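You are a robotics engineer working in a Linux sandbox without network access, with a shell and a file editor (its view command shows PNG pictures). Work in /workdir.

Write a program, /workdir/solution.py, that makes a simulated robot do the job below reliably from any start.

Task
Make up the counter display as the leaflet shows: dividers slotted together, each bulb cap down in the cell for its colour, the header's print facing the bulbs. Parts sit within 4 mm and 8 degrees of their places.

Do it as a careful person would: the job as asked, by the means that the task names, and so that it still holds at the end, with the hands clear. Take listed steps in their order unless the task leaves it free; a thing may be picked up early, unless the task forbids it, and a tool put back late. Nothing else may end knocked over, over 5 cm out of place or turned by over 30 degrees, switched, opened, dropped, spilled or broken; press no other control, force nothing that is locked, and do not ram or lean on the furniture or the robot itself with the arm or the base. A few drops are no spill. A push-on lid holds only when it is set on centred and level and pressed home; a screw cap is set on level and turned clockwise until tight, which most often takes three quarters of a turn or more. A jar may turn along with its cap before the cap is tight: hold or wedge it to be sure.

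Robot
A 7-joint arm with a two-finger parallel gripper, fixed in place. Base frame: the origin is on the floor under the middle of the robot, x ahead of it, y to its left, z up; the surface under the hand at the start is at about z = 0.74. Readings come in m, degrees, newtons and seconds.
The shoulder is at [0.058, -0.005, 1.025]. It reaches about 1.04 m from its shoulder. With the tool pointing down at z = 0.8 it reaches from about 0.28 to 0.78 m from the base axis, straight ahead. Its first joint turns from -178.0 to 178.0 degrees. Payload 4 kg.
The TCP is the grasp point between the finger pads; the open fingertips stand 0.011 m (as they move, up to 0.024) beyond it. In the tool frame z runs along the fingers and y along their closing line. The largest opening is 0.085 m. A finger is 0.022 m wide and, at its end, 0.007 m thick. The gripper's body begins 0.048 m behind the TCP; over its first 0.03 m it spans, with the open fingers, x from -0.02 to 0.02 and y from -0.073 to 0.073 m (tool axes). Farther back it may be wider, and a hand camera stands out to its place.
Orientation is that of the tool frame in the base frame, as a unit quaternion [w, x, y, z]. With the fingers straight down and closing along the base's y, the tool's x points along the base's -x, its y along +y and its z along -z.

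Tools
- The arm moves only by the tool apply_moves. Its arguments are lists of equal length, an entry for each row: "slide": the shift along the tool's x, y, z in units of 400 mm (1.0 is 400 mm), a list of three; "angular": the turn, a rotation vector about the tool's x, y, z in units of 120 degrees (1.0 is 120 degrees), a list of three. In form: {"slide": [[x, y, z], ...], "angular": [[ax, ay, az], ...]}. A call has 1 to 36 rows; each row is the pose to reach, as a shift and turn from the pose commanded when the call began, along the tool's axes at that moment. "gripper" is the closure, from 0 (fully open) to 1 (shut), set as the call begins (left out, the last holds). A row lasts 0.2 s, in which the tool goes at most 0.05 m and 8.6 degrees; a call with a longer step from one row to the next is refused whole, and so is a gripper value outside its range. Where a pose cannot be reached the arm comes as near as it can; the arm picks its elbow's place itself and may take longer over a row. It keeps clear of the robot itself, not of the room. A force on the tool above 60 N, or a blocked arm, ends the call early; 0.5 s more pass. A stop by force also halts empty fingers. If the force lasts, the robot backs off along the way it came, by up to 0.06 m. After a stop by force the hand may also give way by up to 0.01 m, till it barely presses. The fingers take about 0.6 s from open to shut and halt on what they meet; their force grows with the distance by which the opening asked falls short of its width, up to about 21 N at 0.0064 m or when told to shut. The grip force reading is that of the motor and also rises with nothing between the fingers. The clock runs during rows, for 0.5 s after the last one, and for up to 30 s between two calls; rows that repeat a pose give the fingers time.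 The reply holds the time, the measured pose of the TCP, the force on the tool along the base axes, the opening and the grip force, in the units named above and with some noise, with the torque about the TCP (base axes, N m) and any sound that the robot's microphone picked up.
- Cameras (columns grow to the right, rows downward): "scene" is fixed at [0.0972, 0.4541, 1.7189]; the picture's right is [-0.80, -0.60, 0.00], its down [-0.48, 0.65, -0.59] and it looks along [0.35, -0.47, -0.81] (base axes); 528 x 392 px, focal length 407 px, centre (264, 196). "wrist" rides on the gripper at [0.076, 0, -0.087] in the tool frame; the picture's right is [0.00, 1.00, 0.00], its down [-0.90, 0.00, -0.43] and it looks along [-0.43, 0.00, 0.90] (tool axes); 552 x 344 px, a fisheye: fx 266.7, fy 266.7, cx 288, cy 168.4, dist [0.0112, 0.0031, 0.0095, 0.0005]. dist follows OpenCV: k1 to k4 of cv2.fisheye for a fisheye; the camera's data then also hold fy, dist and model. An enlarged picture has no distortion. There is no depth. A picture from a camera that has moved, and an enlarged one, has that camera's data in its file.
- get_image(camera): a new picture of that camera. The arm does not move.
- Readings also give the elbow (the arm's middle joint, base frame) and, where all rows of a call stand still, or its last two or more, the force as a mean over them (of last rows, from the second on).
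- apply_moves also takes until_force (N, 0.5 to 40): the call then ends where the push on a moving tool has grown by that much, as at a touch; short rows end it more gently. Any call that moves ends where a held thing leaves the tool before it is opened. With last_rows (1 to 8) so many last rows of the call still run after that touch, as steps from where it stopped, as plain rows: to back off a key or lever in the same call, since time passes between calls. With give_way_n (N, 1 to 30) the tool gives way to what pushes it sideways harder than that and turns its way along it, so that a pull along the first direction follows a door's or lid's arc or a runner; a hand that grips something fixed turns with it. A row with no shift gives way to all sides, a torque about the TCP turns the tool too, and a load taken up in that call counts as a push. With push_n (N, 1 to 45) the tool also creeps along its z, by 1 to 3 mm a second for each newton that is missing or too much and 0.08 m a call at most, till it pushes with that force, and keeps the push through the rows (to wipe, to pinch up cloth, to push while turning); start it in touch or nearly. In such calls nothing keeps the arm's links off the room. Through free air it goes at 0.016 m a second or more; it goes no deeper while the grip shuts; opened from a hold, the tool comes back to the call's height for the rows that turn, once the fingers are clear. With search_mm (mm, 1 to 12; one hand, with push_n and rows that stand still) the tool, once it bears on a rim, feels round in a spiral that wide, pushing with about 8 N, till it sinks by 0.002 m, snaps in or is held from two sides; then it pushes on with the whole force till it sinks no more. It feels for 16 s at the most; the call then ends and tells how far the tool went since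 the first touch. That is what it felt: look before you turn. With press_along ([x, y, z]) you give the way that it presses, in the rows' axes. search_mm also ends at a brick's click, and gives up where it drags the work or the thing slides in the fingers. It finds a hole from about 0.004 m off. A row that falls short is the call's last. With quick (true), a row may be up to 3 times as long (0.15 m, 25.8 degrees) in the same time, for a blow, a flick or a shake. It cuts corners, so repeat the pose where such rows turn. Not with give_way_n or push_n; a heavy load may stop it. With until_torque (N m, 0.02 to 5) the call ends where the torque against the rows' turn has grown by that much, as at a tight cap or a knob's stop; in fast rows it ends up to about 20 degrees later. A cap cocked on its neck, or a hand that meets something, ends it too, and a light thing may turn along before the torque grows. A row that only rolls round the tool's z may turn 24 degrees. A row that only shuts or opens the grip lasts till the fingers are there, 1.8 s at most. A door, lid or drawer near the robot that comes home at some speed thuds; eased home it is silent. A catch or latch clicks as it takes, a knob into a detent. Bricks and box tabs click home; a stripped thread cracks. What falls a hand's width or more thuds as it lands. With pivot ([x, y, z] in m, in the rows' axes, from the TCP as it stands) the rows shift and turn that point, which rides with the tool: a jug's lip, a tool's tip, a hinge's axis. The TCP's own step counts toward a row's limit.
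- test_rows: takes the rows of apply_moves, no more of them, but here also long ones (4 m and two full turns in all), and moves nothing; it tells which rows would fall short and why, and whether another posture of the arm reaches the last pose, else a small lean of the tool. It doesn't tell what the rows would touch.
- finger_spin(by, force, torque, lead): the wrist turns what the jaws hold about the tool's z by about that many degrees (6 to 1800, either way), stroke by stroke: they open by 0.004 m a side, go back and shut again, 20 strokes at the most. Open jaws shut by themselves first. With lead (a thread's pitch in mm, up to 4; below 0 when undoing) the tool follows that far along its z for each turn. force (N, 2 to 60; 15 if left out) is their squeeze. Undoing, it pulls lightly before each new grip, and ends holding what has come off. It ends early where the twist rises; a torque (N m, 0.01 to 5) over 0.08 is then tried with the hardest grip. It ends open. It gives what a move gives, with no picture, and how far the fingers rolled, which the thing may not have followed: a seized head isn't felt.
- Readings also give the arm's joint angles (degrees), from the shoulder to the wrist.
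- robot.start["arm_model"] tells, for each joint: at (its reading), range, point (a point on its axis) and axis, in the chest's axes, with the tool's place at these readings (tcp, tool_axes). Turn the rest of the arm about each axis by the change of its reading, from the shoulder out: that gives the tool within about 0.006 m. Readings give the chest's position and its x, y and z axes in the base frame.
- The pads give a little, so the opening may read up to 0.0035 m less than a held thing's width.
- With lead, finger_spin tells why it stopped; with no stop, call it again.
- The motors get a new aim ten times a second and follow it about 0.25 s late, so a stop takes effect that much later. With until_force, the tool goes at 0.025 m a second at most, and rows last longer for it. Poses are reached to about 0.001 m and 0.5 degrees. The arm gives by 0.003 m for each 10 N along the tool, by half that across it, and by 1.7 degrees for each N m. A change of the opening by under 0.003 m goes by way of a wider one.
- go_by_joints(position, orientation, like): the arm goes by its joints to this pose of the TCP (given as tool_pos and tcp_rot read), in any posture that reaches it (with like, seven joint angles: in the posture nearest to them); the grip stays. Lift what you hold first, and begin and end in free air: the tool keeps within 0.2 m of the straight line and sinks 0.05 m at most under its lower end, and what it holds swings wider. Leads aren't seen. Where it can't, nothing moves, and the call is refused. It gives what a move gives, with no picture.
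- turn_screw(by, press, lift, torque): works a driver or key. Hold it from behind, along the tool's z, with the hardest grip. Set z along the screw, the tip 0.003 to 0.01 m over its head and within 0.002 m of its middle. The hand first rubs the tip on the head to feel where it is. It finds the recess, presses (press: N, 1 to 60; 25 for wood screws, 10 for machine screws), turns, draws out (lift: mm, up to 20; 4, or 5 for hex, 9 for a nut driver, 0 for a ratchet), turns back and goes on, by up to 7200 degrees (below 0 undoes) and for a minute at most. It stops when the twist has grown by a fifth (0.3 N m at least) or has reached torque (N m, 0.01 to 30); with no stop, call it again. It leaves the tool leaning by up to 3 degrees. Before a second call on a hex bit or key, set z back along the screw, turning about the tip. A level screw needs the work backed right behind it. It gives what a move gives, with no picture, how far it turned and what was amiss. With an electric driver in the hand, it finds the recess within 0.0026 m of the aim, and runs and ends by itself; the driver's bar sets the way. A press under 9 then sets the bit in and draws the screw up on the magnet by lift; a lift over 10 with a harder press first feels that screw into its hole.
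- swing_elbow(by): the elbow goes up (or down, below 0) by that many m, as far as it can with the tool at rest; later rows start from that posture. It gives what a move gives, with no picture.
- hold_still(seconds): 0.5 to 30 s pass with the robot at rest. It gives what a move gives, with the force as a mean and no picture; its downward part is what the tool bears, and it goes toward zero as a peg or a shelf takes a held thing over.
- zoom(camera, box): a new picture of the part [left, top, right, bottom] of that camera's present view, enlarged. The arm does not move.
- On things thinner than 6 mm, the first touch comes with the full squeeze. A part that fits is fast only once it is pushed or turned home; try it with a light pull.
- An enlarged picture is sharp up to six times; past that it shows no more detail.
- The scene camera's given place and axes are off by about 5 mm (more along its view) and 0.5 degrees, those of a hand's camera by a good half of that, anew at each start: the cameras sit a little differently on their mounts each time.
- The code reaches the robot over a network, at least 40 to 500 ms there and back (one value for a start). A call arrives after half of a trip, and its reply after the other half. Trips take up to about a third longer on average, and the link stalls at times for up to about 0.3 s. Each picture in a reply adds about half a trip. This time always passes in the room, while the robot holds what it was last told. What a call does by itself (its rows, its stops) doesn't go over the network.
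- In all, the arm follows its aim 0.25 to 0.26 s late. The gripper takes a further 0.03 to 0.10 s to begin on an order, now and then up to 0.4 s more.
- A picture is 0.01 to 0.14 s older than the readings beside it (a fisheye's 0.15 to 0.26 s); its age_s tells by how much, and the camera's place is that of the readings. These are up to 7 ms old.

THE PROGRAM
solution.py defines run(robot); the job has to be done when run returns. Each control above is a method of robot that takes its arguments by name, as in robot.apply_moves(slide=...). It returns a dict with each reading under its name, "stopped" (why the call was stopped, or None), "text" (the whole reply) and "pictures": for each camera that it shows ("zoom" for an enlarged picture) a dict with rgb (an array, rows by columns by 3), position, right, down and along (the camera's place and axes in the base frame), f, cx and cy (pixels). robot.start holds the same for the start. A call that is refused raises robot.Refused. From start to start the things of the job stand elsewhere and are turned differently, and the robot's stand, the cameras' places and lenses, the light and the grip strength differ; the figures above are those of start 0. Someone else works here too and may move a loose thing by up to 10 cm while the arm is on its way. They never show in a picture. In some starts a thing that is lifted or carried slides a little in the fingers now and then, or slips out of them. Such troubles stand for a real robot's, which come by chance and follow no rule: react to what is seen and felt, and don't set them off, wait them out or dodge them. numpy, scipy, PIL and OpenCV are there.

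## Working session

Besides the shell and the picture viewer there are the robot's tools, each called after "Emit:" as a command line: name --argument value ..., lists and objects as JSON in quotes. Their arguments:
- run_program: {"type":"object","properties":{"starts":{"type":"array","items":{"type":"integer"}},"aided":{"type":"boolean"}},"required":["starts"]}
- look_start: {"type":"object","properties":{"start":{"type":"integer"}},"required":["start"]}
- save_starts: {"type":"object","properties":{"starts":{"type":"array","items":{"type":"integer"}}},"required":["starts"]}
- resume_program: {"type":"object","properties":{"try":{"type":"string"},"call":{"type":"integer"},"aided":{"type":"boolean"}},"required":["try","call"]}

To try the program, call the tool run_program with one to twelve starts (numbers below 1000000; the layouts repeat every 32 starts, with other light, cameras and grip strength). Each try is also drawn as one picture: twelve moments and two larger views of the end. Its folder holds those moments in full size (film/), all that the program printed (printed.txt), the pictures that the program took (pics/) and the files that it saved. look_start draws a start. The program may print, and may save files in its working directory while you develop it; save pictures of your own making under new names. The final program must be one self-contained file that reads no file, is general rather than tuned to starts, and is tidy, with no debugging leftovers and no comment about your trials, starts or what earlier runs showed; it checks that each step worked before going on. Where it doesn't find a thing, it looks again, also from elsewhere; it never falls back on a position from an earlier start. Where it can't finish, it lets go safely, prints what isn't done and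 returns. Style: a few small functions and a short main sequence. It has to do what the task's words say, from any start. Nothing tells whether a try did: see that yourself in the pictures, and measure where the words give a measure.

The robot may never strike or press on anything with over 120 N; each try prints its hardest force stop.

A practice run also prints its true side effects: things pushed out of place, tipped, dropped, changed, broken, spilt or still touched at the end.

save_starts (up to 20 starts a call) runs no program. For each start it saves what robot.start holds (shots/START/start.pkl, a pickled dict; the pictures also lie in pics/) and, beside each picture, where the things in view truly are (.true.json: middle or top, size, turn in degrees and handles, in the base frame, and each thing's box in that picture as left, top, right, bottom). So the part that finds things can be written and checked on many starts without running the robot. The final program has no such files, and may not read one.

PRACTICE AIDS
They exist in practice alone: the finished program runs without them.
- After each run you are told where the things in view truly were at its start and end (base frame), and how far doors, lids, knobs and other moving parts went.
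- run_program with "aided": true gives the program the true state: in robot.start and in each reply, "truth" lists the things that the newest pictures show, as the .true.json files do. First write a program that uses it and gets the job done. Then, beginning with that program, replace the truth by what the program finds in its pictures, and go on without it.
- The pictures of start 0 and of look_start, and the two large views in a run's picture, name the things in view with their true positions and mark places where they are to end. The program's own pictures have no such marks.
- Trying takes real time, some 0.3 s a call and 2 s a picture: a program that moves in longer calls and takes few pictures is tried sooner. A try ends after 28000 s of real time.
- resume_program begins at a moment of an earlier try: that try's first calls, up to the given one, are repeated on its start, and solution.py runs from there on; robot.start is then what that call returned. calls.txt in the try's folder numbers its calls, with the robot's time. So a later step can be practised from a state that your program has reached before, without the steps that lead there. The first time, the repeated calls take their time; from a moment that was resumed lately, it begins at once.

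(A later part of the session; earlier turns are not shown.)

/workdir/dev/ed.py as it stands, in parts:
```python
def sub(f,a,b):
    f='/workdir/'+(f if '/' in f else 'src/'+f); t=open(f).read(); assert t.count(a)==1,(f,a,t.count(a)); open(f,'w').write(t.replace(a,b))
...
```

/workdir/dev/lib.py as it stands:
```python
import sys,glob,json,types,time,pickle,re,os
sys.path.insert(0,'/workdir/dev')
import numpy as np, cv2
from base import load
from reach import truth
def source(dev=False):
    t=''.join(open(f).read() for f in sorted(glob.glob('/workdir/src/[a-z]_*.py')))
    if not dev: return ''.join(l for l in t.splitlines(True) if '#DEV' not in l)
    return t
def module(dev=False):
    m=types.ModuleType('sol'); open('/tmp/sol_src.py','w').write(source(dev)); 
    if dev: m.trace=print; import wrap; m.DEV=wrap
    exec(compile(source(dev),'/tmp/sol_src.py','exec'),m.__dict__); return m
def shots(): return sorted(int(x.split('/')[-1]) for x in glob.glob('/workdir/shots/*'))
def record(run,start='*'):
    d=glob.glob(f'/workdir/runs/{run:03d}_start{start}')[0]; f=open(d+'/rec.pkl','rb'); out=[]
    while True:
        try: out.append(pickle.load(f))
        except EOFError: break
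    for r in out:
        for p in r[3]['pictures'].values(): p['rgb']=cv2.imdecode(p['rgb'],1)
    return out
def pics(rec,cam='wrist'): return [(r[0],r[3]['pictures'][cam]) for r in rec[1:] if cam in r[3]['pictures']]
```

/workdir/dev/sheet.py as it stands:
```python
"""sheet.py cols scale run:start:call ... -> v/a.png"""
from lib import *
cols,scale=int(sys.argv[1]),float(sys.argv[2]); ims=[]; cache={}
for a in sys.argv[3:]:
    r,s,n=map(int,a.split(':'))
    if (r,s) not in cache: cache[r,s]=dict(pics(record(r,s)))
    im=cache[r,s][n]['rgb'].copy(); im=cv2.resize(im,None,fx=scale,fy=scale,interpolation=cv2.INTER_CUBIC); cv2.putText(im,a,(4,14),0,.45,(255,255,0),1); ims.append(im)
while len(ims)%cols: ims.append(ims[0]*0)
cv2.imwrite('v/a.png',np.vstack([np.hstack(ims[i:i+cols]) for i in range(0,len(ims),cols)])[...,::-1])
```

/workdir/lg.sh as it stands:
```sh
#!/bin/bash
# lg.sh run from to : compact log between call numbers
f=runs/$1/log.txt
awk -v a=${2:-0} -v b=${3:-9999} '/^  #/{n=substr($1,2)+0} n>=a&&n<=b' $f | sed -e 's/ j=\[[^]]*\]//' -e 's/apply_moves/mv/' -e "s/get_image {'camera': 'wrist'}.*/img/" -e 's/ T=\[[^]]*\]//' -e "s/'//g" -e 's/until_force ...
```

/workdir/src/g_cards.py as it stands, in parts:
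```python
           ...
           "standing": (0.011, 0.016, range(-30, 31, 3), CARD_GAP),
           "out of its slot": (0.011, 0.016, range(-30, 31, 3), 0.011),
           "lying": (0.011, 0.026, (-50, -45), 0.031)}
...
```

```bash
cd /workdir; ./lg.sh 061_start1003 45 85 170 | head -90; python dev/sheet.py 3 1.0 61:1003:57 61:1003:59 61:1003:159 2>&1 | tail -2
```

```text
  #45 mv {rows: 2} t=86.6 p=[0.5259, 0.0393, 0.8231] F=[-0.2, 0.0, 0.9] w=0.0024 g=39.1  
  #46 mv {uf: 5.0, rows: 9} t=89.2 p=[0.5253, 0.0381, 0.8006] F=[-0.3, 0.3, -0.4] w=0.0024 g=39.2 stopped in row 9: force; the commanded pose now lies on the rows line, a
   short of seat -0.0006876782891220845
  #47 mv {gripper: 0.847, rows: 1} t=90.1 p=[0.5253, 0.0381, 0.8005] F=[0.0, 0.2, 0.6] w=0.013 g=0.1  
  #48 mv {rows: 5} t=91.7 p=[0.5261, 0.0404, 0.8498] F=[-1.0, -0.2, 0.3] w=0.013 g=0.1  
  #49 mv {rows: 11} t=94.5 p=[0.3949, -0.0472, 0.8893] F=[0.7, -0.5, -0.7] w=0.013 g=0.1  
  #50 img
   tray fit [ 0.0001 -0.0009 -0.0828] [ 18.  17.  22.   0. 104.] [ 18.  19.  22.   0. 107.]
   card fit [-0.0001 -0.2349] 27 27
   seated ends [ 0.4 -0.6]
  #51 mv {rows: 13} t=97.9 p=[0.5254, 0.2836, 0.9626] F=[0.5, -0.3, -0.2] w=0.013 g=0.1  
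  #52 img
   rack [0.68, 0.57, 0.18, 0.09] 0.008000000000000007
   card fit [ 0.0002 -0.196 ] 39 40
   from slot [0.  0.2 0. ]
GRIP ((-0.052000000000000005), 0, 0, 21, 0) 17.586274731884355
  #53 mv {gripper: 0.776, rows: 11} t=102.2 p=[0.4909, 0.3462, 0.8264] F=[-0.1, 0.6, -0.9] w=0.0191 g=0.0  
  #54 img
   card fit [-0.0005 -0.0763] 14 15
   end -1 False 8.0 0.34388602 -0.2532734870910644
   TRUE card err mm [-0.   0.5  0. ] yaw -0.1 tilt 0
  #55 mv {uf: 4.0, rows: 10} t=104.9 p=[0.5085, 0.3567, 0.7841] F=[0.1, 0.2, 0.2] w=0.0191 g=0.0  
  #56 mv {gripper: 1.0, rows: 1} t=105.8 p=[0.5074, 0.3569, 0.7853] F=[-3.1, 0.1, 2.6] w=0.0024 g=39.0  
  #57 mv {rows: 7} t=107.8 p=[0.5087, 0.3563, 0.814] F=[-0.6, -0.4, -0.4] w=0.0024 g=39.2  
  #58 mv {rows: 7} t=109.8 p=[0.5131, 0.3542, 0.9692] F=[-0.2, 0.6, -0.3] w=0.0024 g=38.8  
NOTE test drop long divider 0.001
  #59 mv {gripper: 0.8, rows: 4} t=111.1 p=[0.5127, 0.3513, 0.9674] F=[-0.7, 0.6, 0.2] w=0.0169 g=0.1  
  #60 hold_still {seconds: 1.0} t=112.7 p=[0.5127, 0.3513, 0.9673] F=[0.2, -0.5, 0.6] w=0.0169 g=0.0  
NOTE card slipped
  #61 mv {gripper: 0.776, rows: 1} t=114.0 p=[0.5127, 0.3513, 0.9673] F=[-0.5, -0.4, -0.9] w=0.0188 g=0.1  
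  #62 mv {rows: 5} t=115.5 p=[0.5009, 0.3524, 1.0154] F=[0.1, -0.9, -0.4] w=0.0188 g=0.0  
  #63 mv {rows: 15} t=119.2 p=[0.4923, 0.3518, 1.0199] F=[0.4, 0.3, -1.2] w=0.0188 g=0.0  
  #64 img
   stray 0.14300305 [0.3757 0.2698 0.742 ]
  #65 mv {rows: 8} t=123.2 p=[0.4948, 0.1461, 1.0239] F=[-0.6, 0.4, 0.3] w=0.0188 g=0.0  
  #66 img
   stray 0.1150354 [0.5211 0.0062 0.79  ]
  #67 mv {rows: 7} t=127.1 p=[0.4827, -0.0106, 1.0288] F=[0.4, 0.1, -0.3] w=0.0188 g=0.1  
  #68 img
   stray 0.13139445 [0.5196 0.0005 0.742 ]
  #69 mv {rows: 11} t=131.8 p=[0.503, 0.2912, 0.9608] F=[-0.7, -0.1, 0.3] w=0.0188 g=0.1  
  #70 img
   rack [0.53, 0.44, 0.28, 0.1] 0.007211102550927985
   card fit [ 0.0094 -1.026 ] 39 40
   from slot [4.  9.4 0. ]
GRIP ((-0.052000000000000005), 0, 0, 24, 0) 19.51968537656133
  #71 mv {gripper: 0.871, rows: 14} t=137.1 p=[0.501, 0.3574, 0.8258] F=[-0.4, -0.2, -0.2] w=0.0107 g=0.1  
  #72 img
   card fit [ 0.0009 -0.0444] 13 15
   end -1 False -2.7 0.29574406 -0.25432783365249634
   TRUE card err mm [0.  0.4 0. ] yaw -0.0 tilt 0
  #73 mv {uf: 4.0, rows: 10} t=140.0 p=[0.5237, 0.3523, 0.7905] F=[0.5, -0.6, 1.3] w=0.0107 g=0.1 stopped in row 10: force; the commanded pose now lies on the rows line, 
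  #74 mv {gripper: 0.776, rows: 1} t=141.0 p=[0.5236, 0.3524, 0.7916] F=[-0.4, 0.3, 0.6] w=0.0187 g=0.1  
  #75 mv {rows: 5} t=142.6 p=[0.5107, 0.3538, 0.8387] F=[-0.1, -0.2, -0.3] w=0.0187 g=0.0  
  #76 mv {rows: 18} t=146.8 p=[0.5009, 0.3542, 1.0222] F=[0.6, 0.3, -0.3] w=0.0187 g=0.0  
  #77 img
   stray 0.7403187 [0.5371 0.303  0.742 ]
  #78 mv {rows: 7} t=150.8 p=[0.5038, 0.3024, 0.8809] F=[1.2, -0.9, 0.8] w=0.0187 g=0.1  
  #79 img
   strip none 2.5905204e-17
NOTE higher look 0.24000000000000002
NOTE higher look 0.25
NOTE higher look 0.26
NOTE higher look 0.27
NOTE higher look 0.28
NOTE higher look 0.29000000000000004
  #80 mv {rows: 20} t=155.9 p=[0.5442, 0.3041, 0.9704] F=[-0.2, 1.1, 0.0] w=0.0187 g=0.0  
  #81 mv {rows: 9} t=158.3 p=[0.5581, 0.3036, 0.9409] F=[0.5, 1.3, -0.2] w=0.0187 g=0.1  
  #82 img
   strip fit [-0.0027  0.0023  0.0174 -1.7558 -0.4461 -0.0348] [1.     0.5833 0.875  0.5417] [np.float32(0.025400937), np.float32(0.62636137)]
NOTE strip 0.84 [0.539 0.304 0.759] top toward 0 slope -1.8
   TRUE strip err mm [-1.5  0.3 -4.4] {name: long divider, centre: [0.539, 0.306, 0.755], size: [0.254, 0.003, 0.026], yaw: -91.0, tilt: 61, foot_top_z: [0.748, 0.763]}
GRIP ((0.05199999999999996), 180, 0, -45, 0) 31.177352076463453
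GRIP ((0.124), 24, 28, 180, 0) 41.46666666666667
NOTE edge plan ((0.124), 24, 28, 180, 0) [12.4, 29.1, 0.0, 0.0, 0.0, 0.0]
  #83 mv {gripper: 0.635, rows: 18} t=168.3 p=[0.5403, 0.2252, 0.9703] F=[-0.3, -0.4, -0.2] w=0.0306 g=0.0  
  #84 mv {gripper: 0.635, rows: 17} t=172.3 p=[0.514, 0.1568, 0.97] F=[0.5, 0.2, 0.3] w=0.0306 g=0.0  
  #85 mv {gripper: 0.635, rows: 7} t=175.2 p=[0.5115, 0.1515, 0.8068] F=[0.3, 0.6, 0.0] w=0.0306 g=0.2  
       ~~~~~~~~~~^^^
KeyError: 57
```

```bash
cd /workdir; ./lg.sh 061_start1003 85 160 170 | grep -v "higher look" | head -150; python dev/sheet.py 3 1.0 61:1003:70 61:1003:72 61:1003:77 61:1003:82 61:1003:159 2>&1 | tail -2
```

```text
  #85 mv {gripper: 0.635, rows: 7} t=175.2 p=[0.5115, 0.1515, 0.8068] F=[0.3, 0.6, 0.0] w=0.0306 g=0.2  
  #86 mv {rows: 2} t=176.1 p=[0.5112, 0.1531, 0.8058] F=[-0.4, -0.1, 0.7] w=0.0306 g=0.0  
  #87 mv {rows: 2} t=177.1 p=[0.5112, 0.153, 0.8059] F=[0.7, 0.1, -0.3] w=0.0306 g=0.0  
  #88 mv {uf: 3.0, rows: 14} t=180.5 p=[0.526, 0.1711, 0.7753] F=[0.8, 0.5, 0.7] w=0.0306 g=0.1  
NOTE edge grip off [-0.0017  0.0012  0.0004]
  #89 mv {gripper: 1.0, rows: 1} t=181.6 p=[0.5259, 0.1711, 0.7754] F=[0.3, -0.4, 0.1] w=0.0 g=36.3  
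  #90 mv {gripper: 0.635, rows: 1} t=182.6 p=[0.5259, 0.171, 0.7745] F=[0.7, 0.3, 0.3] w=0.0308 g=0.0  
  #91 mv {rows: 5} t=184.2 p=[0.5135, 0.1578, 0.8177] F=[-0.1, -0.2, -0.9] w=0.0308 g=0.0  
NOTE untangle [-36.3, 56.0, -62.0, 128.9, -54.0, -25.5, -24.9]
  #92 mv {rows: 9} t=186.8 p=[0.5126, 0.1568, 0.9696] F=[0.1, -0.3, -1.7] w=0.0308 g=0.1  
  #93 mv {rows: 7} t=188.7 p=[0.4862, 0.1491, 1.081] F=[-0.8, 0.1, 0.3] w=0.0308 g=0.1  
  #94 go_by_joints {position: [(0.4848884038010213), (0.1482222800911532), (1.08)], orientation: [(-4.1288606465927265e-17), (0.7384628946716557), (-0.6742941147549482), 
  #95 mv {rows: 14} t=194.9 p=[0.5038, 0.157, 1.0208] F=[0.5, -0.5, 0.8] w=0.0308 g=0.1  
  #96 img
   stray 0.5440172 [0.5361 0.2977 0.758 ]
  #97 mv {rows: 8} t=199.0 p=[0.5046, 0.2964, 0.8966] F=[0.0, -0.2, -0.5] w=0.0308 g=0.0  
  #98 img
   strip none 3.3306692e-17
  #99 mv {rows: 20} t=204.1 p=[0.5449, 0.2969, 0.9701] F=[0.3, 0.1, -0.3] w=0.0308 g=0.1  
  #100 mv {rows: 9} t=206.5 p=[0.5571, 0.2985, 0.9462] F=[-0.5, -0.1, -0.7] w=0.0308 g=0.0  
  #101 img
   strip fit [ 0.0003  0.0029  0.0168 -1.5312 -0.3974 -0.0286] [1.     0.5833 0.9167 0.6667] [np.float32(0.01958999), np.float32(0.5826894)]
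NOTE strip 0.84 [0.539 0.306 0.759] top toward 0 slope -1.5
   TRUE strip err mm [-0.9  0.8 -3.8] {name: long divider, centre: [0.54, 0.307, 0.755], size: [0.254, 0.003, 0.026], yaw: -91.0, tilt: 62, foot_top_z: [0.748, 0.763]}
GRIP ((0.05199999999999996), 180, 0, -45, 0) 31.177352076463453
GRIP ((0.124), 24, 28, 180, 0) 42.285931471874754
NOTE edge plan ((0.124), 24, 28, 180, 0) [12.4, 29.1, 0.8, 0.0, 0.0, 0.0]
  #102 mv {gripper: 0.635, rows: 18} t=216.7 p=[0.54, 0.2238, 0.9704] F=[-0.4, -0.1, 0.7] w=0.0308 g=0.1  
  #103 mv {gripper: 0.635, rows: 17} t=220.6 p=[0.5154, 0.1567, 0.9707] F=[-0.5, -0.7, 0.4] w=0.0308 g=0.1  
  #104 mv {gripper: 0.635, rows: 7} t=222.8 p=[0.5128, 0.1524, 0.8071] F=[-0.4, 0.0, -0.3] w=0.0308 g=0.0  
  #105 mv {rows: 2} t=223.7 p=[0.5111, 0.1548, 0.8061] F=[0.6, -0.2, 0.0] w=0.0308 g=0.1  
  #106 mv {uf: 3.0, rows: 14} t=227.1 p=[0.5271, 0.1722, 0.7749] F=[0.1, -0.8, 0.9] w=0.0308 g=0.1  
NOTE edge grip off [-0.0012  0.0006  0.    ]
  #107 mv {gripper: 1.0, rows: 1} t=228.3 p=[0.5269, 0.1723, 0.7748] F=[0.0, 0.0, 0.5] w=0.0 g=36.3 stopped in row 1: the held thing left the tool stopped in row 1: the h
  #108 mv {gripper: 0.635, rows: 1} t=229.3 p=[0.5269, 0.1722, 0.7748] F=[-0.1, 0.5, 0.2] w=0.0308 g=0.1  
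  #109 mv {rows: 5} t=230.9 p=[0.5135, 0.1602, 0.8177] F=[0.3, -0.3, 0.6] w=0.0308 g=0.1  
NOTE untangle [-32.5, 51.2, -55.1, 128.9, -44.0, -20.3, -37.3]
  #110 mv {rows: 9} t=233.2 p=[0.5135, 0.1611, 0.9703] F=[-1.0, 0.4, -0.1] w=0.0308 g=0.0  
  #111 mv {rows: 7} t=235.2 p=[0.4856, 0.1503, 1.0798] F=[0.9, -0.2, 0.5] w=0.0308 g=0.1  
  #112 go_by_joints {position: [(0.48446652074316804), (0.14942614486156605), (1.08)], orientation: [(-4.111205047039743e-17), (0.7410854356068575), (-0.6714107365327087)
  #113 mv {rows: 14} t=241.4 p=[0.5053, 0.1581, 1.021] F=[0.3, -0.1, -0.3] w=0.0308 g=0.1  
  #114 img
   stray 0.7112196 [0.5377 0.2997 0.758 ]
  #115 mv {rows: 8} t=245.5 p=[0.507, 0.2992, 0.8967] F=[0.3, 0.5, -0.2] w=0.0308 g=0.1  
  #116 img
   strip fit [-0.0022 -0.0014  0.0135 -0.0659 -2.7765 -0.4463] [1.     0.5    1.     0.5417] [np.float32(0.05521287), np.float32(0.2903732)]
NOTE strip 0.5 [0.535 0.308 0.755] top toward -1 slope -0.1
   TRUE strip err mm [ 0.5  4.9 -0.5] {name: long divider, centre: [0.54, 0.307, 0.755], size: [0.254, 0.003, 0.026], yaw: -91.0, tilt: 62, foot_top_z: [0.748, 0.762]}
GRIP ((0.05199999999999996), 180, 0, -45, 0) 31.177352076463453
GRIP ((0.124), 24, 12, 180, 0) 24.400000000000006
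NOTE edge plan ((0.124), 24, 12, 180, 0) [12.4, 12.0, 0.0, 0.0, 0.0, 0.0]
  #117 mv {gripper: 0.635, rows: 20} t=253.4 p=[0.5243, 0.1583, 0.8079] F=[0.4, 0.3, 0.0] w=0.0308 g=0.1  
  #118 mv {rows: 2} t=254.4 p=[0.5224, 0.1579, 0.8079] F=[0.2, -0.1, 0.2] w=0.0308 g=0.1  
  #119 mv {uf: 3.0, rows: 14} t=257.7 p=[0.5269, 0.1697, 0.778] F=[0.8, 0.7, 0.1] w=0.0308 g=0.2 stopped in row 13: force; the commanded pose now lies on the rows line, a
NOTE edge grip off [-0.0034 -0.0039  0.0069]
  #120 mv {gripper: 1.0, rows: 1} t=258.8 p=[0.5269, 0.1697, 0.778] F=[1.1, 0.5, -0.3] w=0.0 g=36.2  
  #121 mv {gripper: 0.635, rows: 1} t=259.8 p=[0.527, 0.1696, 0.778] F=[0.5, 0.4, -0.1] w=0.0309 g=0.1  
  #122 mv {rows: 5} t=261.4 p=[0.5204, 0.1576, 0.8259] F=[0.5, 0.1, -0.3] w=0.0309 g=0.0  
  #123 mv {rows: 18} t=265.6 p=[0.5115, 0.1583, 1.0202] F=[0.5, -0.6, 0.5] w=0.0309 g=0.1  
  #124 img
   stray 0.6794879 [0.5387 0.2977 0.758 ]
  #125 mv {rows: 8} t=269.7 p=[0.5068, 0.295, 0.8968] F=[0.4, 0.4, 0.2] w=0.0309 g=0.1  
  #126 img
   strip fit [-0.0028 -0.0025  0.0139 -0.0244 -1.7133 -0.4486] [1.     0.625  1.     0.5417] [np.float32(0.040692747), np.float32(0.29030508)]
NOTE strip 0.49 [0.535 0.309 0.756] top toward -1 slope -0.0
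   TRUE strip err mm [ 0.9  4.7 -0.9] {name: long divider, centre: [0.54, 0.308, 0.755], size: [0.254, 0.003, 0.026], yaw: -91.0, tilt: 62, foot_top_z: [0.748, 0.763]}
GRIP ((0.05199999999999996), 180, 0, -45, 0) 31.177352076463453
GRIP ((0.124), 24, 20, 180, 0) 30.34077931556754
NOTE edge plan ((0.124), 24, 20, 180, 0) [12.4, 16.3, 1.7, 0.0, 0.0, 0.0]
  #127 mv {gripper: 0.635, rows: 20} t=278.8 p=[0.516, 0.16, 0.8074] F=[-0.7, 0.3, 0.6] w=0.0309 g=0.2  
  #128 mv {rows: 2} t=279.8 p=[0.5147, 0.1598, 0.8074] F=[-0.3, -0.9, 0.1] w=0.0309 g=0.1  
  #129 mv {rows: 2} t=280.7 p=[0.5142, 0.1588, 0.8084] F=[-0.1, 0.1, 0.4] w=0.0309 g=0.1  
  #130 mv {uf: 3.0, rows: 14} t=284.5 p=[0.5277, 0.1742, 0.7741] F=[-0.2, 0.1, 0.1] w=0.0309 g=0.0 stopped in row 14: force; the commanded pose now lies on the rows line,
NOTE edge grip off [ 0.0002 -0.0008  0.0007]
  #131 mv {gripper: 1.0, rows: 1} t=285.6 p=[0.5286, 0.1736, 0.774] F=[-0.5, -0.3, 0.0] w=0.0003 g=36.3  
  #132 mv {gripper: 0.635, rows: 1} t=286.6 p=[0.5281, 0.1737, 0.7739] F=[-2.2, 0.1, -0.6] w=0.0307 g=0.1  
  #133 mv {rows: 5} t=288.2 p=[0.5193, 0.1618, 0.8207] F=[0.4, -0.3, 0.3] w=0.0307 g=0.0  
  #134 mv {rows: 18} t=292.4 p=[0.5093, 0.1627, 1.0209] F=[0.1, -0.4, -1.1] w=0.0307 g=0.0  
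  #135 img
   stray 0.4446031 [0.5338 0.3024 0.758 ]
  #136 mv {rows: 8} t=296.6 p=[0.502, 0.3013, 0.8957] F=[0.0, 0.7, 0.3] w=0.0307 g=0.1  
  #137 img
   strip none 0.0059360587
  #138 mv {rows: 20} t=301.7 p=[0.5445, 0.3025, 0.9723] F=[0.0, -1.3, 0.2] w=0.0307 g=0.0  
  #139 mv {rows: 9} t=304.1 p=[0.556, 0.3024, 0.946] F=[1.0, 0.0, 1.3] w=0.0307 g=0.0  
  #140 img
   strip fit [-0.0018  0.0027  0.0175 -2.6903  0.0152 -0.0312] [1.     0.5833 0.7917 0.5833] [np.float32(0.029913127), np.float32(0.632458)]
NOTE strip 0.86 [0.539 0.307 0.759] top toward 0 slope -2.7
   TRUE strip err mm [-2.2  0.9 -4.6] {name: long divider, centre: [0.54, 0.309, 0.755], size: [0.254, 0.003, 0.026], yaw: -91.0, tilt: 61, foot_top_z: [0.748, 0.763]}
GRIP ((0.05199999999999996), 180, 0, -45, 0) 31.177352076463453
GRIP ((0.124), 24, 8, 180, 0) 39.6032638379541
NOTE edge plan ((0.124), 24, 8, 180, 0) [12.4, 13.1, 14.1, 0.0, 0.0, 0.0]
  #141 mv {gripper: 0.635, rows: 18} t=314.0 p=[0.5501, 0.2265, 0.9709] F=[-0.5, -0.2, 0.5] w=0.0307 g=0.2  
  #142 mv {gripper: 0.635, rows: 17} t=318.0 p=[0.5349, 0.1573, 0.9709] F=[-0.3, 0.0, 0.2] w=0.0307 g=0.1  
  #143 mv {gripper: 0.635, rows: 7} t=320.0 p=[0.5317, 0.1537, 0.8036] F=[-0.6, 0.0, -0.6] w=0.0307 g=0.0  
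  #144 mv {uf: 3.0, rows: 14} t=323.0 p=[0.5362, 0.1688, 0.7785] F=[-1.9, 0.9, 0.4] w=0.0307 g=0.0 stopped in row 12: force; the commanded pose now lies on the rows line,
NOTE edge grip off [-0.0011 -0.0031  0.0094]
  #145 mv {gripper: 1.0, rows: 1} t=324.0 p=[0.5371, 0.1683, 0.7788] F=[0.5, -0.9, 0.8] w=0.0001 g=36.4  
  #146 mv {gripper: 0.635, rows: 1} t=325.1 p=[0.5365, 0.1684, 0.7788] F=[-1.8, 0.0, 0.2] w=0.0309 g=0.0  
  #147 mv {rows: 5} t=326.7 p=[0.5341, 0.1538, 0.8255] F=[0.8, 0.5, 0.1] w=0.0309 g=0.0  
  #148 mv {rows: 18} t=330.9 p=[0.5244, 0.1548, 1.0207] F=[-0.1, -0.4, -0.5] w=0.0309 g=0.0  
  #149 img
   stray 0.43125054 [0.5361 0.2956 0.758 ]
  #150 mv {rows: 8} t=335.1 p=[0.5057, 0.2941, 0.898] F=[0.0, -0.3, -0.1] w=0.0309 g=0.0  
  #151 img
   strip fit [-0.0001 -0.0015  0.0133  0.9553  2.8214 -0.4538] [1.     0.5    1.     0.5417] [np.float32(0.047940716), np.float32(0.28294688)]
NOTE strip 0.5 [0.536 0.312 0.755] top toward 0 slope 1.0
   TRUE strip err mm [ 1.5  4.4 -0.3] {name: long divider, centre: [0.54, 0.31, 0.755], size: [0.254, 0.003, 0.026], yaw: -91.0, tilt: 61, foot_top_z: [0.748, 0.763]}
GRIP ((-0.052000000000000005), 0, 0, -45, 0) 31.201756377938796
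GRIP ((-0.124), -24, 12, 0, 1) 24.400000000000013
NOTE edge plan ((-0.124), -24, 12, 0, 1) [12.4, 12.0, 0.0, 0.0, 0.0, 0.0]
  #152 mv {gripper: 0.635, rows: 21} t=343.2 p=[0.5226, 0.4618, 0.8029] F=[0.0, -0.7, 0.6] w=0.0309 g=0.0  
  #153 mv {rows: 2} t=344.1 p=[0.5254, 0.4622, 0.8037] F=[1.1, 0.1, -0.3] w=0.0309 g=0.1  
  #154 mv {uf: 3.0, rows: 14} t=347.5 p=[0.5323, 0.4474, 0.7759] F=[-0.3, 0.5, 0.4] w=0.0309 g=0.2 stopped in row 14: force; the commanded pose now lies on the rows line,
NOTE edge grip off [-0.0003  0.002   0.0051]
  #155 mv {gripper: 1.0, rows: 1} t=348.9 p=[0.5326, 0.4475, 0.7768] F=[-0.2, 0.1, 0.1] w=0.0 g=35.9  
  #156 mv {gripper: 0.635, rows: 1} t=349.8 p=[0.5324, 0.4472, 0.7764] F=[1.1, 0.3, 0.0] w=0.0307 g=0.1  
  #157 mv {rows: 5} t=351.4 p=[0.5269, 0.4605, 0.8223] F=[-0.3, -0.1, 0.2] w=0.0307 g=0.0  
  #158 mv {rows: 12} t=354.5 p=[0.519, 0.3054, 1.0409] F=[0.5, -0.2, 0.3] w=0.0307 g=0.1  
  #159 img
```

View /workdir/v/a.png

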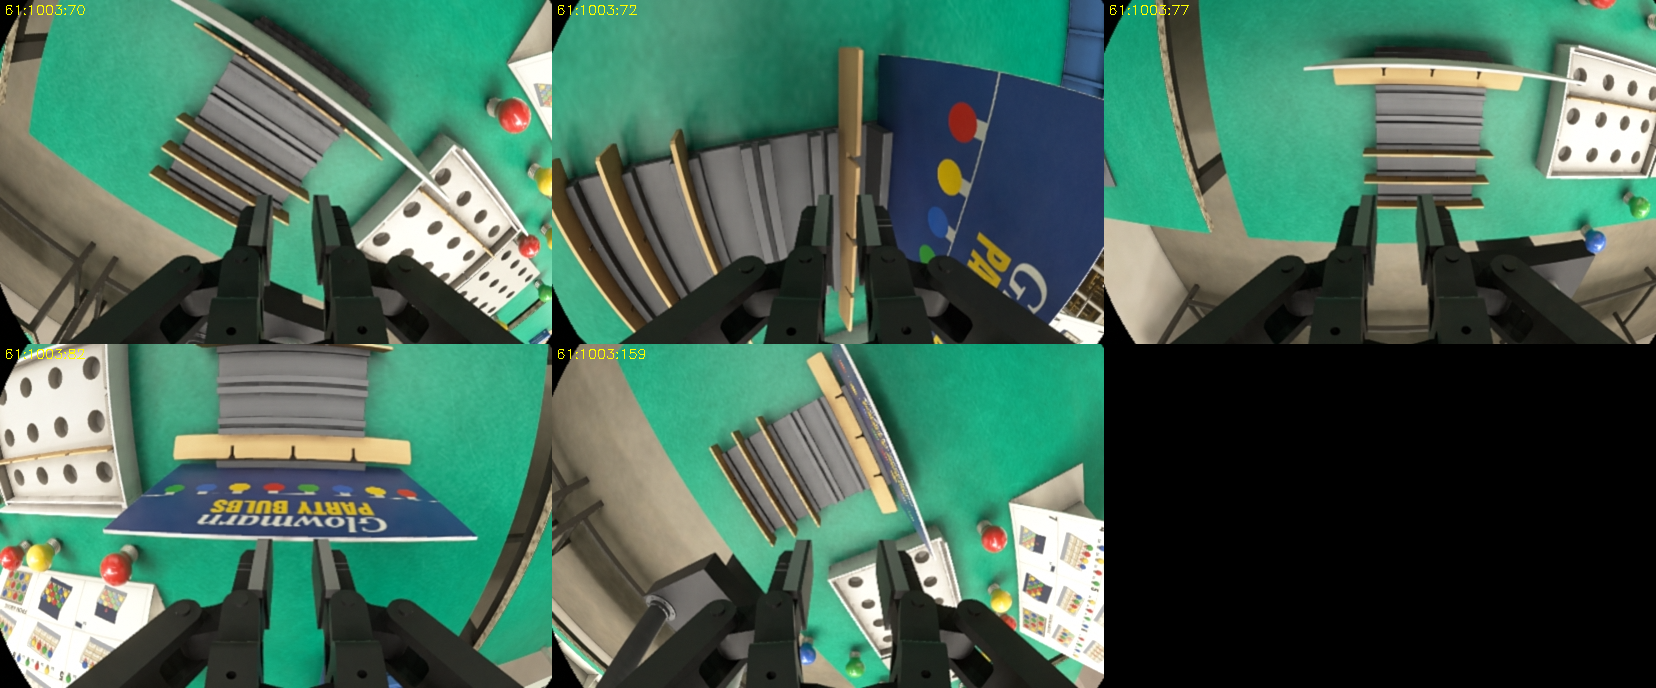

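```bash
cd /workdir; python - <<'E'
import sys; sys.path.insert(0,'dev')
from ed import *
sub('g_cards.py','"out of its slot": (0.011, 0.016,','"out of its slot": (0.011, 0.005,')
E
python build.py dev/x_drop3.py
```

```text
1653 lines
```

Emit:
run_program --starts '[1003,1006,1007,1014,1021,1027]' --aided true

```text
start 1003: the program ran to its end; ended at 549 s after 280 calls; force stops 0; side effects: none; picture: runs/062_start1003/film.png
truly, at the start (base frame, m): display tray middle [0.497, -0.012, 0.769], turned -91.0 degrees; long divider middle [0.475, 0.305, 0.761], turned -91.0 degrees; long divider middle [0.517, 0.304, 0.761], turned -91.0 degrees; short divider middle [0.349, 0.307, 0.761], turned -91.0 degrees; short divider middle [0.391, 0.307, 0.761], turned -91.0 degrees; short divider middle [0.433, 0.306, 0.761], turned -91.0 degrees; header card middle [0.557, 0.304, 0.823], turned -91.0 degrees; yellow party bulb middle [0.678, -0.091, 0.776], turned 7.0 degrees; blue party bulb middle [0.658, -0.478, 0.776], turned -133.0 degrees; green party bulb middle [0.336, -0.322, 0.776], turned 159.0 degrees; red party bulb middle [0.688, -0.188, 0.776], turned 160.0 degrees; blue party bulb middle [0.259, -0.043, 0.776], turned -128.0 degrees; green party bulb middle [0.331, -0.14, 0.776], turned -59.0 degrees; red party bulb middle [0.681, 0.076, 0.776], turned 25.0 degrees; yellow party bulb middle [0.387, -0.484, 0.776], turned -114.0 degrees; green party bulb middle [0.544, -0.503, 0.776], turned 74.0 degrees
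truly, at the end (base frame, m): display tray middle [0.497, -0.011, 0.769], turned -91.0 degrees; long divider middle [0.525, -0.012, 0.775], turned -91.0 degrees; long divider middle [0.463, -0.011, 0.775], turned -91.0 degrees; short divider middle [0.493, -0.073, 0.775], turned -1.0 degrees; short divider middle [0.493, -0.011, 0.775], turned 179.0 degrees; short divider middle [0.495, 0.051, 0.775], turned 179.0 degrees; header card middle [0.557, 0.303, 0.823], turned -91.0 degrees; yellow party bulb middle [0.678, -0.091, 0.776], turned 7.0 degrees; blue party bulb middle [0.658, -0.478, 0.776], turned -133.0 degrees; green party bulb middle [0.336, -0.322, 0.776], turned 159.0 degrees; red party bulb middle [0.688, -0.188, 0.776], turned 160.0 degrees; blue party bulb middle [0.259, -0.043, 0.776], turned -128.0 degrees; green party bulb middle [0.331, -0.14, 0.776], turned -59.0 degrees; red party bulb middle [0.681, 0.076, 0.776], turned 25.0 degrees; yellow party bulb middle [0.387, -0.484, 0.776], turned -114.0 degrees; green party bulb middle [0.544, -0.503, 0.776], turned 74.0 degrees
Going after a long divider again: staged.
Going after a long divider again: staged.
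Going after a short divider again: staged.
Going after a short divider again: staged.
Going after a short divider again: staged.
DONE 5
calls 280 real s 383

start 1006: the program ran to its end; ended at 626 s after 308 calls; force stops 0; side effects: cd short1 is still touched; picture: runs/062_start1006/film.png
truly, at the start (base frame, m): display tray middle [0.382, 0.456, 0.769], turned 45.0 degrees; long divider middle [0.166, 0.707, 0.761], turned -24.0 degrees; long divider middle [0.183, 0.745, 0.761], turned -24.0 degrees; short divider middle [0.116, 0.591, 0.761], turned -24.0 degrees; short divider middle [0.133, 0.63, 0.761], turned -24.0 degrees; short divider middle [0.15, 0.668, 0.761], turned -24.0 degrees; header card middle [0.199, 0.781, 0.823], turned -24.0 degrees; yellow party bulb middle [0.598, 0.312, 0.776], turned 72.0 degrees; blue party bulb middle [0.732, 0.099, 0.776], turned 112.0 degrees; green party bulb middle [0.726, 0.32, 0.776], turned 100.0 degrees; red party bulb middle [0.665, -0.001, 0.776], turned -103.0 degrees; blue party bulb middle [0.573, 0.169, 0.78], turned -45.0 degrees; green party bulb middle [0.495, 0.058, 0.776], turned -51.0 degrees; red party bulb middle [0.158, 0.42, 0.776], turned -32.0 degrees; yellow party bulb middle [0.23, 0.295, 0.776], turned -20.0 degrees; green party bulb middle [0.406, 0.251, 0.776], turned -44.0 degrees
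truly, at the end (base frame, m): display tray middle [0.382, 0.455, 0.769], turned 45.0 degrees; long divider middle [0.362, 0.474, 0.775], turned 45.0 degrees; long divider middle [0.407, 0.431, 0.775], turned -135.0 degrees; short divider middle [0.116, 0.591, 0.761], turned -24.0 degrees; short divider middle [0.307, 0.337, 1.064], turned 179.0 degrees; short divider middle [0.341, 0.409, 0.775], turned -44.0 degrees; header card middle [0.199, 0.78, 0.823], turned -24.0 degrees; yellow party bulb middle [0.598, 0.312, 0.776], turned 72.0 degrees; blue party bulb middle [0.732, 0.099, 0.776], turned 112.0 degrees; green party bulb middle [0.726, 0.32, 0.776], turned 100.0 degrees; red party bulb middle [0.665, -0.001, 0.776], turned -103.0 degrees; blue party bulb middle [0.573, 0.169, 0.78], turned -45.0 degrees; green party bulb middle [0.495, 0.058, 0.776], turned -51.0 degrees; red party bulb middle [0.158, 0.42, 0.776], turned -32.0 degrees; yellow party bulb middle [0.23, 0.295, 0.776], turned -20.0 degrees; green party bulb middle [0.406, 0.251, 0.776], turned -44.0 degrees
Going after a long divider again: staged.
Going after a long divider again: staged.
Going after a short divider again: staged.
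Going after a short divider again: staged.
UNFINISHED a short divider would not go in
DONE 3
calls 283 real s 420

start 1007: the program ran to its end; ended at 469 s after 243 calls; force stops 0; side effects: none; picture: runs/062_start1007/film.png
truly, at the start (base frame, m): display tray middle [0.51, -0.04, 0.769], turned -89.0 degrees; long divider middle [0.485, 0.281, 0.761], turned -111.0 degrees; long divider middle [0.524, 0.266, 0.761], turned -111.0 degrees; short divider middle [0.367, 0.327, 0.761], turned -111.0 degrees; short divider middle [0.406, 0.312, 0.761], turned -111.0 degrees; short divider middle [0.446, 0.296, 0.761], turned -111.0 degrees; header card middle [0.561, 0.252, 0.823], turned -111.0 degrees; yellow party bulb middle [0.757, -0.314, 0.776], turned -57.0 degrees; blue party bulb middle [0.617, -0.232, 0.776], turned -172.0 degrees; green party bulb middle [0.586, -0.563, 0.776], turned -107.0 degrees; red party bulb middle [0.537, -0.262, 0.78], turned -90.0 degrees; blue party bulb middle [0.298, -0.386, 0.776], turned 29.0 degrees; green party bulb middle [0.306, -0.516, 0.776], turned -142.0 degrees; red party bulb middle [0.357, -0.023, 0.776], turned 162.0 degrees; yellow party bulb middle [0.325, -0.256, 0.776], turned 9.0 degrees; green party bulb middle [0.657, -0.419, 0.776], turned 35.0 degrees
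truly, at the end (base frame, m): display tray middle [0.511, -0.039, 0.769], turned -89.0 degrees; long divider middle [0.539, -0.039, 0.775], turned -89.0 degrees; long divider middle [0.477, -0.04, 0.775], turned 91.0 degrees; short divider middle [0.509, -0.102, 0.775], turned -179.0 degrees; short divider middle [0.508, -0.04, 0.775], turned 1.0 degrees; short divider middle [0.507, 0.023, 0.775], turned 1.0 degrees; header card middle [0.558, 0.252, 0.823], turned -111.0 degrees; yellow party bulb middle [0.757, -0.314, 0.776], turned -57.0 degrees; blue party bulb middle [0.617, -0.232, 0.776], turned -172.0 degrees; green party bulb middle [0.586, -0.563, 0.776], turned -107.0 degrees; red party bulb middle [0.537, -0.262, 0.78], turned -90.0 degrees; blue party bulb middle [0.298, -0.386, 0.776], turned 29.0 degrees; green party bulb middle [0.306, -0.516, 0.776], turned -142.0 degrees; red party bulb middle [0.357, -0.023, 0.776], turned 162.0 degrees; yellow party bulb middle [0.325, -0.256, 0.776], turned 9.0 degrees; green party bulb middle [0.657, -0.419, 0.776], turned 35.0 degrees
Going after a long divider again: staged.
Going after a long divider again: staged.
Going after a short divider again: staged.
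Going after a short divider again: staged.
Going after a short divider again: a thing slipped out of the fingers.
DONE 5
calls 243 real s 342

start 1014: the program ran to its end; ended at 553 s after 240 calls; force stops 0; side effects: none; picture: runs/062_start1014/film.png
truly, at the start (base frame, m): display tray middle [0.43, -0.037, 0.769], turned 7.0 degrees; long divider middle [0.612, 0.304, 0.761], turned -79.0 degrees; long divider middle [0.654, 0.312, 0.761], turned -79.0 degrees; short divider middle [0.489, 0.28, 0.761], turned -79.0 degrees; short divider middle [0.53, 0.288, 0.761], turned -79.0 degrees; short divider middle [0.571, 0.296, 0.761], turned -79.0 degrees; header card middle [0.692, 0.32, 0.823], turned -79.0 degrees; yellow party bulb middle [0.314, -0.452, 0.776], turned 70.0 degrees; blue party bulb middle [0.64, 0.075, 0.776], turned 147.0 degrees; green party bulb middle [0.549, -0.516, 0.776], turned 118.0 degrees; red party bulb middle [0.658, -0.255, 0.776], turned -159.0 degrees; blue party bulb middle [0.669, -0.099, 0.776], turned -108.0 degrees; green party bulb middle [0.475, -0.398, 0.78], turned -90.0 degrees; red party bulb middle [0.589, -0.388, 0.776], turned -9.0 degrees; yellow party bulb middle [0.314, -0.291, 0.776], turned 113.0 degrees; green party bulb middle [0.413, -0.398, 0.78], turned -90.0 degrees
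truly, at the end (base frame, m): display tray middle [0.43, -0.037, 0.769], turned 7.0 degrees; long divider middle [0.427, -0.009, 0.775], turned -173.0 degrees; long divider middle [0.468, -0.032, 0.79], turned -83.0 degrees; short divider middle [0.489, 0.28, 0.761], turned -79.0 degrees; short divider middle [0.53, 0.288, 0.761], turned -79.0 degrees; short divider middle [0.572, 0.296, 0.761], turned -79.0 degrees; header card middle [0.693, 0.318, 0.823], turned -79.0 degrees; yellow party bulb middle [0.314, -0.452, 0.776], turned 70.0 degrees; blue party bulb middle [0.64, 0.075, 0.776], turned 147.0 degrees; green party bulb middle [0.549, -0.516, 0.776], turned 118.0 degrees; red party bulb middle [0.658, -0.255, 0.776], turned -159.0 degrees; blue party bulb middle [0.669, -0.099, 0.776], turned -108.0 degrees; green party bulb middle [0.475, -0.398, 0.78], turned -90.0 degrees; red party bulb middle [0.589, -0.388, 0.776], turned -9.0 degrees; yellow party bulb middle [0.314, -0.291, 0.776], turned 113.0 degrees; green party bulb middle [0.413, -0.398, 0.78], turned -90.0 degrees
Going after a long divider again: staged.
Going after a long divider again: staged.
UNFINISHED a long divider could not be taken
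DONE 1
calls 240 real s 336

start 1021: the program ran to its end; ended at 412 s after 215 calls; force stops 0; side effects: none; picture: runs/062_start1021/film.png
truly, at the start (base frame, m): display tray middle [0.374, 0.374, 0.769], turned -45.0 degrees; long divider middle [0.225, 0.633, 0.761], turned -59.0 degrees; long divider middle [0.261, 0.655, 0.761], turned -59.0 degrees; short divider middle [0.116, 0.569, 0.761], turned -59.0 degrees; short divider middle [0.152, 0.59, 0.761], turned -59.0 degrees; short divider middle [0.188, 0.612, 0.761], turned -59.0 degrees; header card middle [0.295, 0.675, 0.823], turned -59.0 degrees; yellow party bulb middle [0.623, 0.255, 0.78], turned -42.0 degrees; blue party bulb middle [0.563, 0.417, 0.776], turned -91.0 degrees; green party bulb middle [0.763, 0.039, 0.776], turned -41.0 degrees; red party bulb middle [0.329, 0.168, 0.776], turned -51.0 degrees; blue party bulb middle [0.766, 0.251, 0.776], turned -119.0 degrees; green party bulb middle [0.698, 0.389, 0.776], turned 105.0 degrees; red party bulb middle [0.457, 0.564, 0.776], turned -156.0 degrees; yellow party bulb middle [0.514, 0.038, 0.776], turned -147.0 degrees; green party bulb middle [0.578, -0.052, 0.776], turned -80.0 degrees
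truly, at the end (base frame, m): display tray middle [0.374, 0.373, 0.769], turned -45.0 degrees; long divider middle [0.393, 0.392, 0.775], turned -45.0 degrees; long divider middle [0.35, 0.348, 0.775], turned 135.0 degrees; short divider middle [0.416, 0.327, 0.775], turned -135.0 degrees; short divider middle [0.372, 0.37, 0.775], turned -135.0 degrees; short divider middle [0.327, 0.413, 0.775], turned -135.0 degrees; header card middle [0.295, 0.672, 0.823], turned -60.0 degrees; yellow party bulb middle [0.623, 0.255, 0.78], turned -42.0 degrees; blue party bulb middle [0.563, 0.417, 0.776], turned -91.0 degrees; green party bulb middle [0.763, 0.039, 0.776], turned -41.0 degrees; red party bulb middle [0.329, 0.168, 0.776], turned -51.0 degrees; blue party bulb middle [0.766, 0.251, 0.776], turned -119.0 degrees; green party bulb middle [0.698, 0.389, 0.776], turned 105.0 degrees; red party bulb middle [0.457, 0.564, 0.776], turned -156.0 degrees; yellow party bulb middle [0.514, 0.038, 0.776], turned -147.0 degrees; green party bulb middle [0.578, -0.052, 0.776], turned -80.0 degrees
Going after a long divider again: staged.
Going after a long divider again: staged.
Going after a short divider again: staged.
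Going after a short divider again: staged.
Going after a short divider again: staged.
DONE 5
calls 215 real s 294

start 1027: the program ran to its end; ended at 461 s after 218 calls; force stops 0; side effects: none; picture: runs/062_start1027/film.png
truly, at the start (base frame, m): display tray middle [0.447, 0.044, 0.769], turned -7.0 degrees; long divider middle [0.508, 0.342, 0.761], turned -105.0 degrees; long divider middle [0.549, 0.331, 0.761], turned -105.0 degrees; short divider middle [0.386, 0.375, 0.761], turned -105.0 degrees; short divider middle [0.427, 0.364, 0.761], turned -105.0 degrees; short divider middle [0.468, 0.353, 0.761], turned -105.0 degrees; header card middle [0.587, 0.321, 0.823], turned -105.0 degrees; yellow party bulb middle [0.674, -0.347, 0.776], turned -21.0 degrees; blue party bulb middle [0.31, -0.255, 0.776], turned 46.0 degrees; green party bulb middle [0.523, -0.504, 0.776], turned -83.0 degrees; red party bulb middle [0.545, -0.168, 0.776], turned 2.0 degrees; blue party bulb middle [0.632, -0.195, 0.776], turned 166.0 degrees; green party bulb middle [0.42, -0.517, 0.776], turned -169.0 degrees; red party bulb middle [0.657, -0.443, 0.776], turned 70.0 degrees; yellow party bulb middle [0.354, -0.123, 0.776], turned 92.0 degrees; green party bulb middle [0.32, -0.35, 0.776], turned -72.0 degrees
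truly, at the end (base frame, m): display tray middle [0.447, 0.044, 0.769], turned -7.0 degrees; long divider middle [0.451, 0.071, 0.775], turned 173.0 degrees; long divider middle [0.443, 0.009, 0.775], turned 173.0 degrees; short divider middle [0.509, 0.033, 0.775], turned -97.0 degrees; short divider middle [0.447, 0.04, 0.775], turned -97.0 degrees; short divider middle [0.385, 0.047, 0.775], turned -97.0 degrees; header card middle [0.587, 0.32, 0.823], turned -105.0 degrees; yellow party bulb middle [0.674, -0.347, 0.776], turned -21.0 degrees; blue party bulb middle [0.31, -0.255, 0.776], turned 46.0 degrees; green party bulb middle [0.523, -0.504, 0.776], turned -83.0 degrees; red party bulb middle [0.545, -0.168, 0.776], turned 2.0 degrees; blue party bulb middle [0.632, -0.195, 0.776], turned 166.0 degrees; green party bulb middle [0.42, -0.517, 0.776], turned -169.0 degrees; red party bulb middle [0.657, -0.443, 0.776], turned 70.0 degrees; yellow party bulb middle [0.354, -0.123, 0.776], turned 92.0 degrees; green party bulb middle [0.32, -0.35, 0.776], turned -72.0 degrees
Going after a long divider again: staged.
Going after a long divider again: staged.
Going after a short divider again: staged.
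Going after a short divider again: staged.
Going after a short divider again: staged.
DONE 5
calls 214 real s 321
```

```bash
cd /workdir; grep -n "NOTE\|TRUE\|from slot\|short of\|held\|seated ends" runs/062_start1006/log.txt | grep -v "higher look" | cut -c1-190 | tail -75
```

```text
73:   TRUE held divider moved in hand mm (tool axes) [ 1.3 -0.5  1.5] left after look None tilt 0
78:   short of seat 0.001313542989831773
85:   seated ends [-0.8 -0.4]
90:   from slot [-0.  -2.2  0. ]
96:   TRUE card err mm [-0.2  0.6  0. ] yaw -0.1 tilt 0
101:NOTE test drop long divider 0.001
104:NOTE card slipped
113:NOTE strip 0.9 [0.177 0.73  0.759] top toward -120 slope -0.0
114:   TRUE strip err mm [ 0.7 -0.4 -1.6] {'name': 'long divider', 'centre': [0.177, 0.731, 0.757], 'size': [0.254, 0.003, 0.026], 'yaw': -30.0, 'tilt': 90, 'foot_top_z': [0.756, 0.758]}
117:NOTE edge plan (np.float64(-0.124), 0, -8, 0, 0) [12.4, 26.7, 0.0, 0.0, 0.0, 0.0]
122:NOTE edge grip off [-0.0021 -0.0021 -0.0013]
128:   held None tray [-0.     -0.0004]
129:   TRUE held divider moved in hand mm (tool axes) [ -0.2  -3.2 -11.9] left after look None tilt 82
136:NOTE strip 0.86 [0.413 0.487 0.791] top toward -136 slope 4.0
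137:   TRUE strip err mm [-0.6 -0.  -1.2] {'name': 'long divider', 'centre': [0.413, 0.487, 0.79], 'size': [0.254, 0.003, 0.026], 'yaw': -46.0, 'tilt': 90, 'foot_top_z': [0.778, 0.803]}
155:NOTE untangle [73.2, 54.9, 40.4, 62.1, 141.3, -74.4, -80.8]
165:   held [ 0.0002 -0.     -0.    ] tray [-0.0001  0.0008]
166:   TRUE held divider moved in hand mm (tool axes) [0.4 0.1 1.9] left after look [0.2 0.1 1.9] tilt 2
170:   short of seat 4.504912181069187e-05
173:NOTE untangle [75.9, 59.8, 59.8, 67.0, 130.5, -78.2, -156.3]
182:   seated ends [0.1 0.4]
187:   from slot [ 0.  -2.2  0. ]
193:   TRUE card err mm [0.9 1.  0. ] yaw -0.2 tilt 0
198:NOTE test drop short divider 0.007
201:NOTE card slipped
210:NOTE strip 0.85 [0.16  0.681 0.756] top toward 66 slope 0.4
211:   TRUE strip err mm [-0.3  0.4 -2.1] {'name': 'short divider', 'centre': [0.16, 0.682, 0.754], 'size': [0.184, 0.003, 0.026], 'yaw': -24.0, 'tilt': 112, 'foot_top_z': [0.748, 0.76]}
214:NOTE edge plan (np.float64(0.089), 0, 12, 0, 2) [8.9, 0.0, 0.0, 0.0, 0.0, 0.0]
218:NOTE edge grip off [-0.001  -0.0007  0.0003]
225:   held None tray [-0.0007  0.0003]
227:NOTE flipped
234:NOTE strip 0.86 [0.432 0.473 0.79 ] top toward -122 slope -2.0
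235:   TRUE strip err mm [-1.1 -0.2 -1.3] {'name': 'short divider', 'centre': [0.433, 0.473, 0.789], 'size': [0.184, 0.003, 0.026], 'yaw': 147.0, 'tilt': 90, 'foot_top_z': [0.788, 0.791]}
242:NOTE untangle [91.9, 54.6, 64.7, 126.6, -127.4, 55.9, -157.1]
252:NOTE strip 0.86 [0.433 0.474 0.79 ] top toward -122 slope -1.5
253:   TRUE strip err mm [-0.5 -0.2 -1.3] {'name': 'short divider', 'centre': [0.434, 0.474, 0.789], 'size': [0.184, 0.003, 0.026], 'yaw': 148.0, 'tilt': 90, 'foot_top_z': [0.788, 0.791]}
256:NOTE edge plan (np.float64(0.011125), 0, 12, 0, 0) [1.1, 0.0, 0.0, 0.0, 0.0, 0.0]
261:NOTE edge grip off [ 0.0009 -0.0026  0.0008]
267:   held None tray [0.     0.0001]
268:   TRUE held divider moved in hand mm (tool axes) [ -2.3  -0.  -12. ] left after look None tilt 102
275:NOTE strip 0.87 [0.415 0.478 0.791] top toward -134 slope -1.7
276:   TRUE strip err mm [-1.1 -0.2 -1.6] {'name': 'short divider', 'centre': [0.416, 0.477, 0.789], 'size': [0.184, 0.003, 0.026], 'yaw': 135.0, 'tilt': 90, 'foot_top_z': [0.788, 0.791]}
297:   held [-0.001  0.     0.   ] tray [ 0.0001 -0.0004]
298:   TRUE held divider moved in hand mm (tool axes) [-1.9 -0.4  4.2] left after look [-0.9 -0.4  4.2] tilt 0
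302:   short of seat 0.003751178020382051
309:   seated ends [ 1.5 -0.7]
314:   from slot [-0.  -1.3  0. ]
321:   TRUE card err mm [0.4 1.  0. ] yaw -0.2 tilt 0
326:NOTE test drop short divider 0.003
329:NOTE card slipped
338:NOTE strip 0.81 [0.131 0.611 0.757] top toward -114 slope -0.6
339:   TRUE strip err mm [ 0.6 -0.4 -2.8] {'name': 'short divider', 'centre': [0.131, 0.612, 0.754], 'size': [0.184, 0.003, 0.026], 'yaw': -24.0, 'tilt': 112, 'foot_top_z': [0.748, 0.76]}
342:NOTE edge plan (np.float64(-0.089), -24, 16, 180, 2) [8.9, 13.1, 2.4, 0.0, 0.0, 0.0]
346:NOTE edge grip off [ 0.001  -0.0002  0.0015]
352:   held None tray [ 0.0006 -0.0005]
354:NOTE flipped
361:NOTE strip 0.86 [0.436 0.479 0.79 ] top toward -146 slope -1.7
362:   TRUE strip err mm [-0.3 -1.  -1.1] {'name': 'short divider', 'centre': [0.437, 0.479, 0.789], 'size': [0.184, 0.003, 0.026], 'yaw': -56.0, 'tilt': 90, 'foot_top_z': [0.788, 0.791]}
380:NOTE untangle [71.7, 57.3, 46.6, 60.4, 141.0, -76.1, -86.6]
390:   held [-0.0017  0.     -0.    ] tray [-0.0006  0.0004]
391:   TRUE held divider moved in hand mm (tool axes) [-2.1 -0.3  6.2] left after look [-0.3 -0.3  6.2] tilt 4
393:   short of seat 0.2058716690307847
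395:NOTE untangle [87.9, 66.3, 114.3, 75.7, 108.8, -117.5, -175.4]
405:   held [0.0003 0.     0.    ] tray [-0.0002  0.    ]
406:   TRUE held divider moved in hand mm (tool axes) [-0.2 -0.4  5.6] left after look [-0.4 -0.4  5.6] tilt 4
408:   short of seat 0.2764904100617531
410:NOTE untangle [95.0, 56.7, 118.0, 82.0, 122.3, -117.2, -175.7]
420:   held [0.0003 0.     0.    ] tray [0.     0.0002]
421:   TRUE held divider moved in hand mm (tool axes) [ 0.3 -0.5  6.2] left after look [ 0.  -0.5  6.2] tilt 5
423:   short of seat 0.2863688460380056
425:NOTE untangle [96.0, 55.8, 120.0, 82.9, 123.3, -117.4, -175.8]
435:   held [ 0. -0. -0.] tray [-0.     -0.0005]
436:   TRUE held divider moved in hand mm (tool axes) [-0.3 -0.6  6.2] left after look [-0.3 -0.6  6.2] tilt 6
438:   short of seat 0.28472575677999634
440:NOTE untangle [96.2, 56.6, 121.7, 84.5, 122.1, -117.2, -175.6]
```

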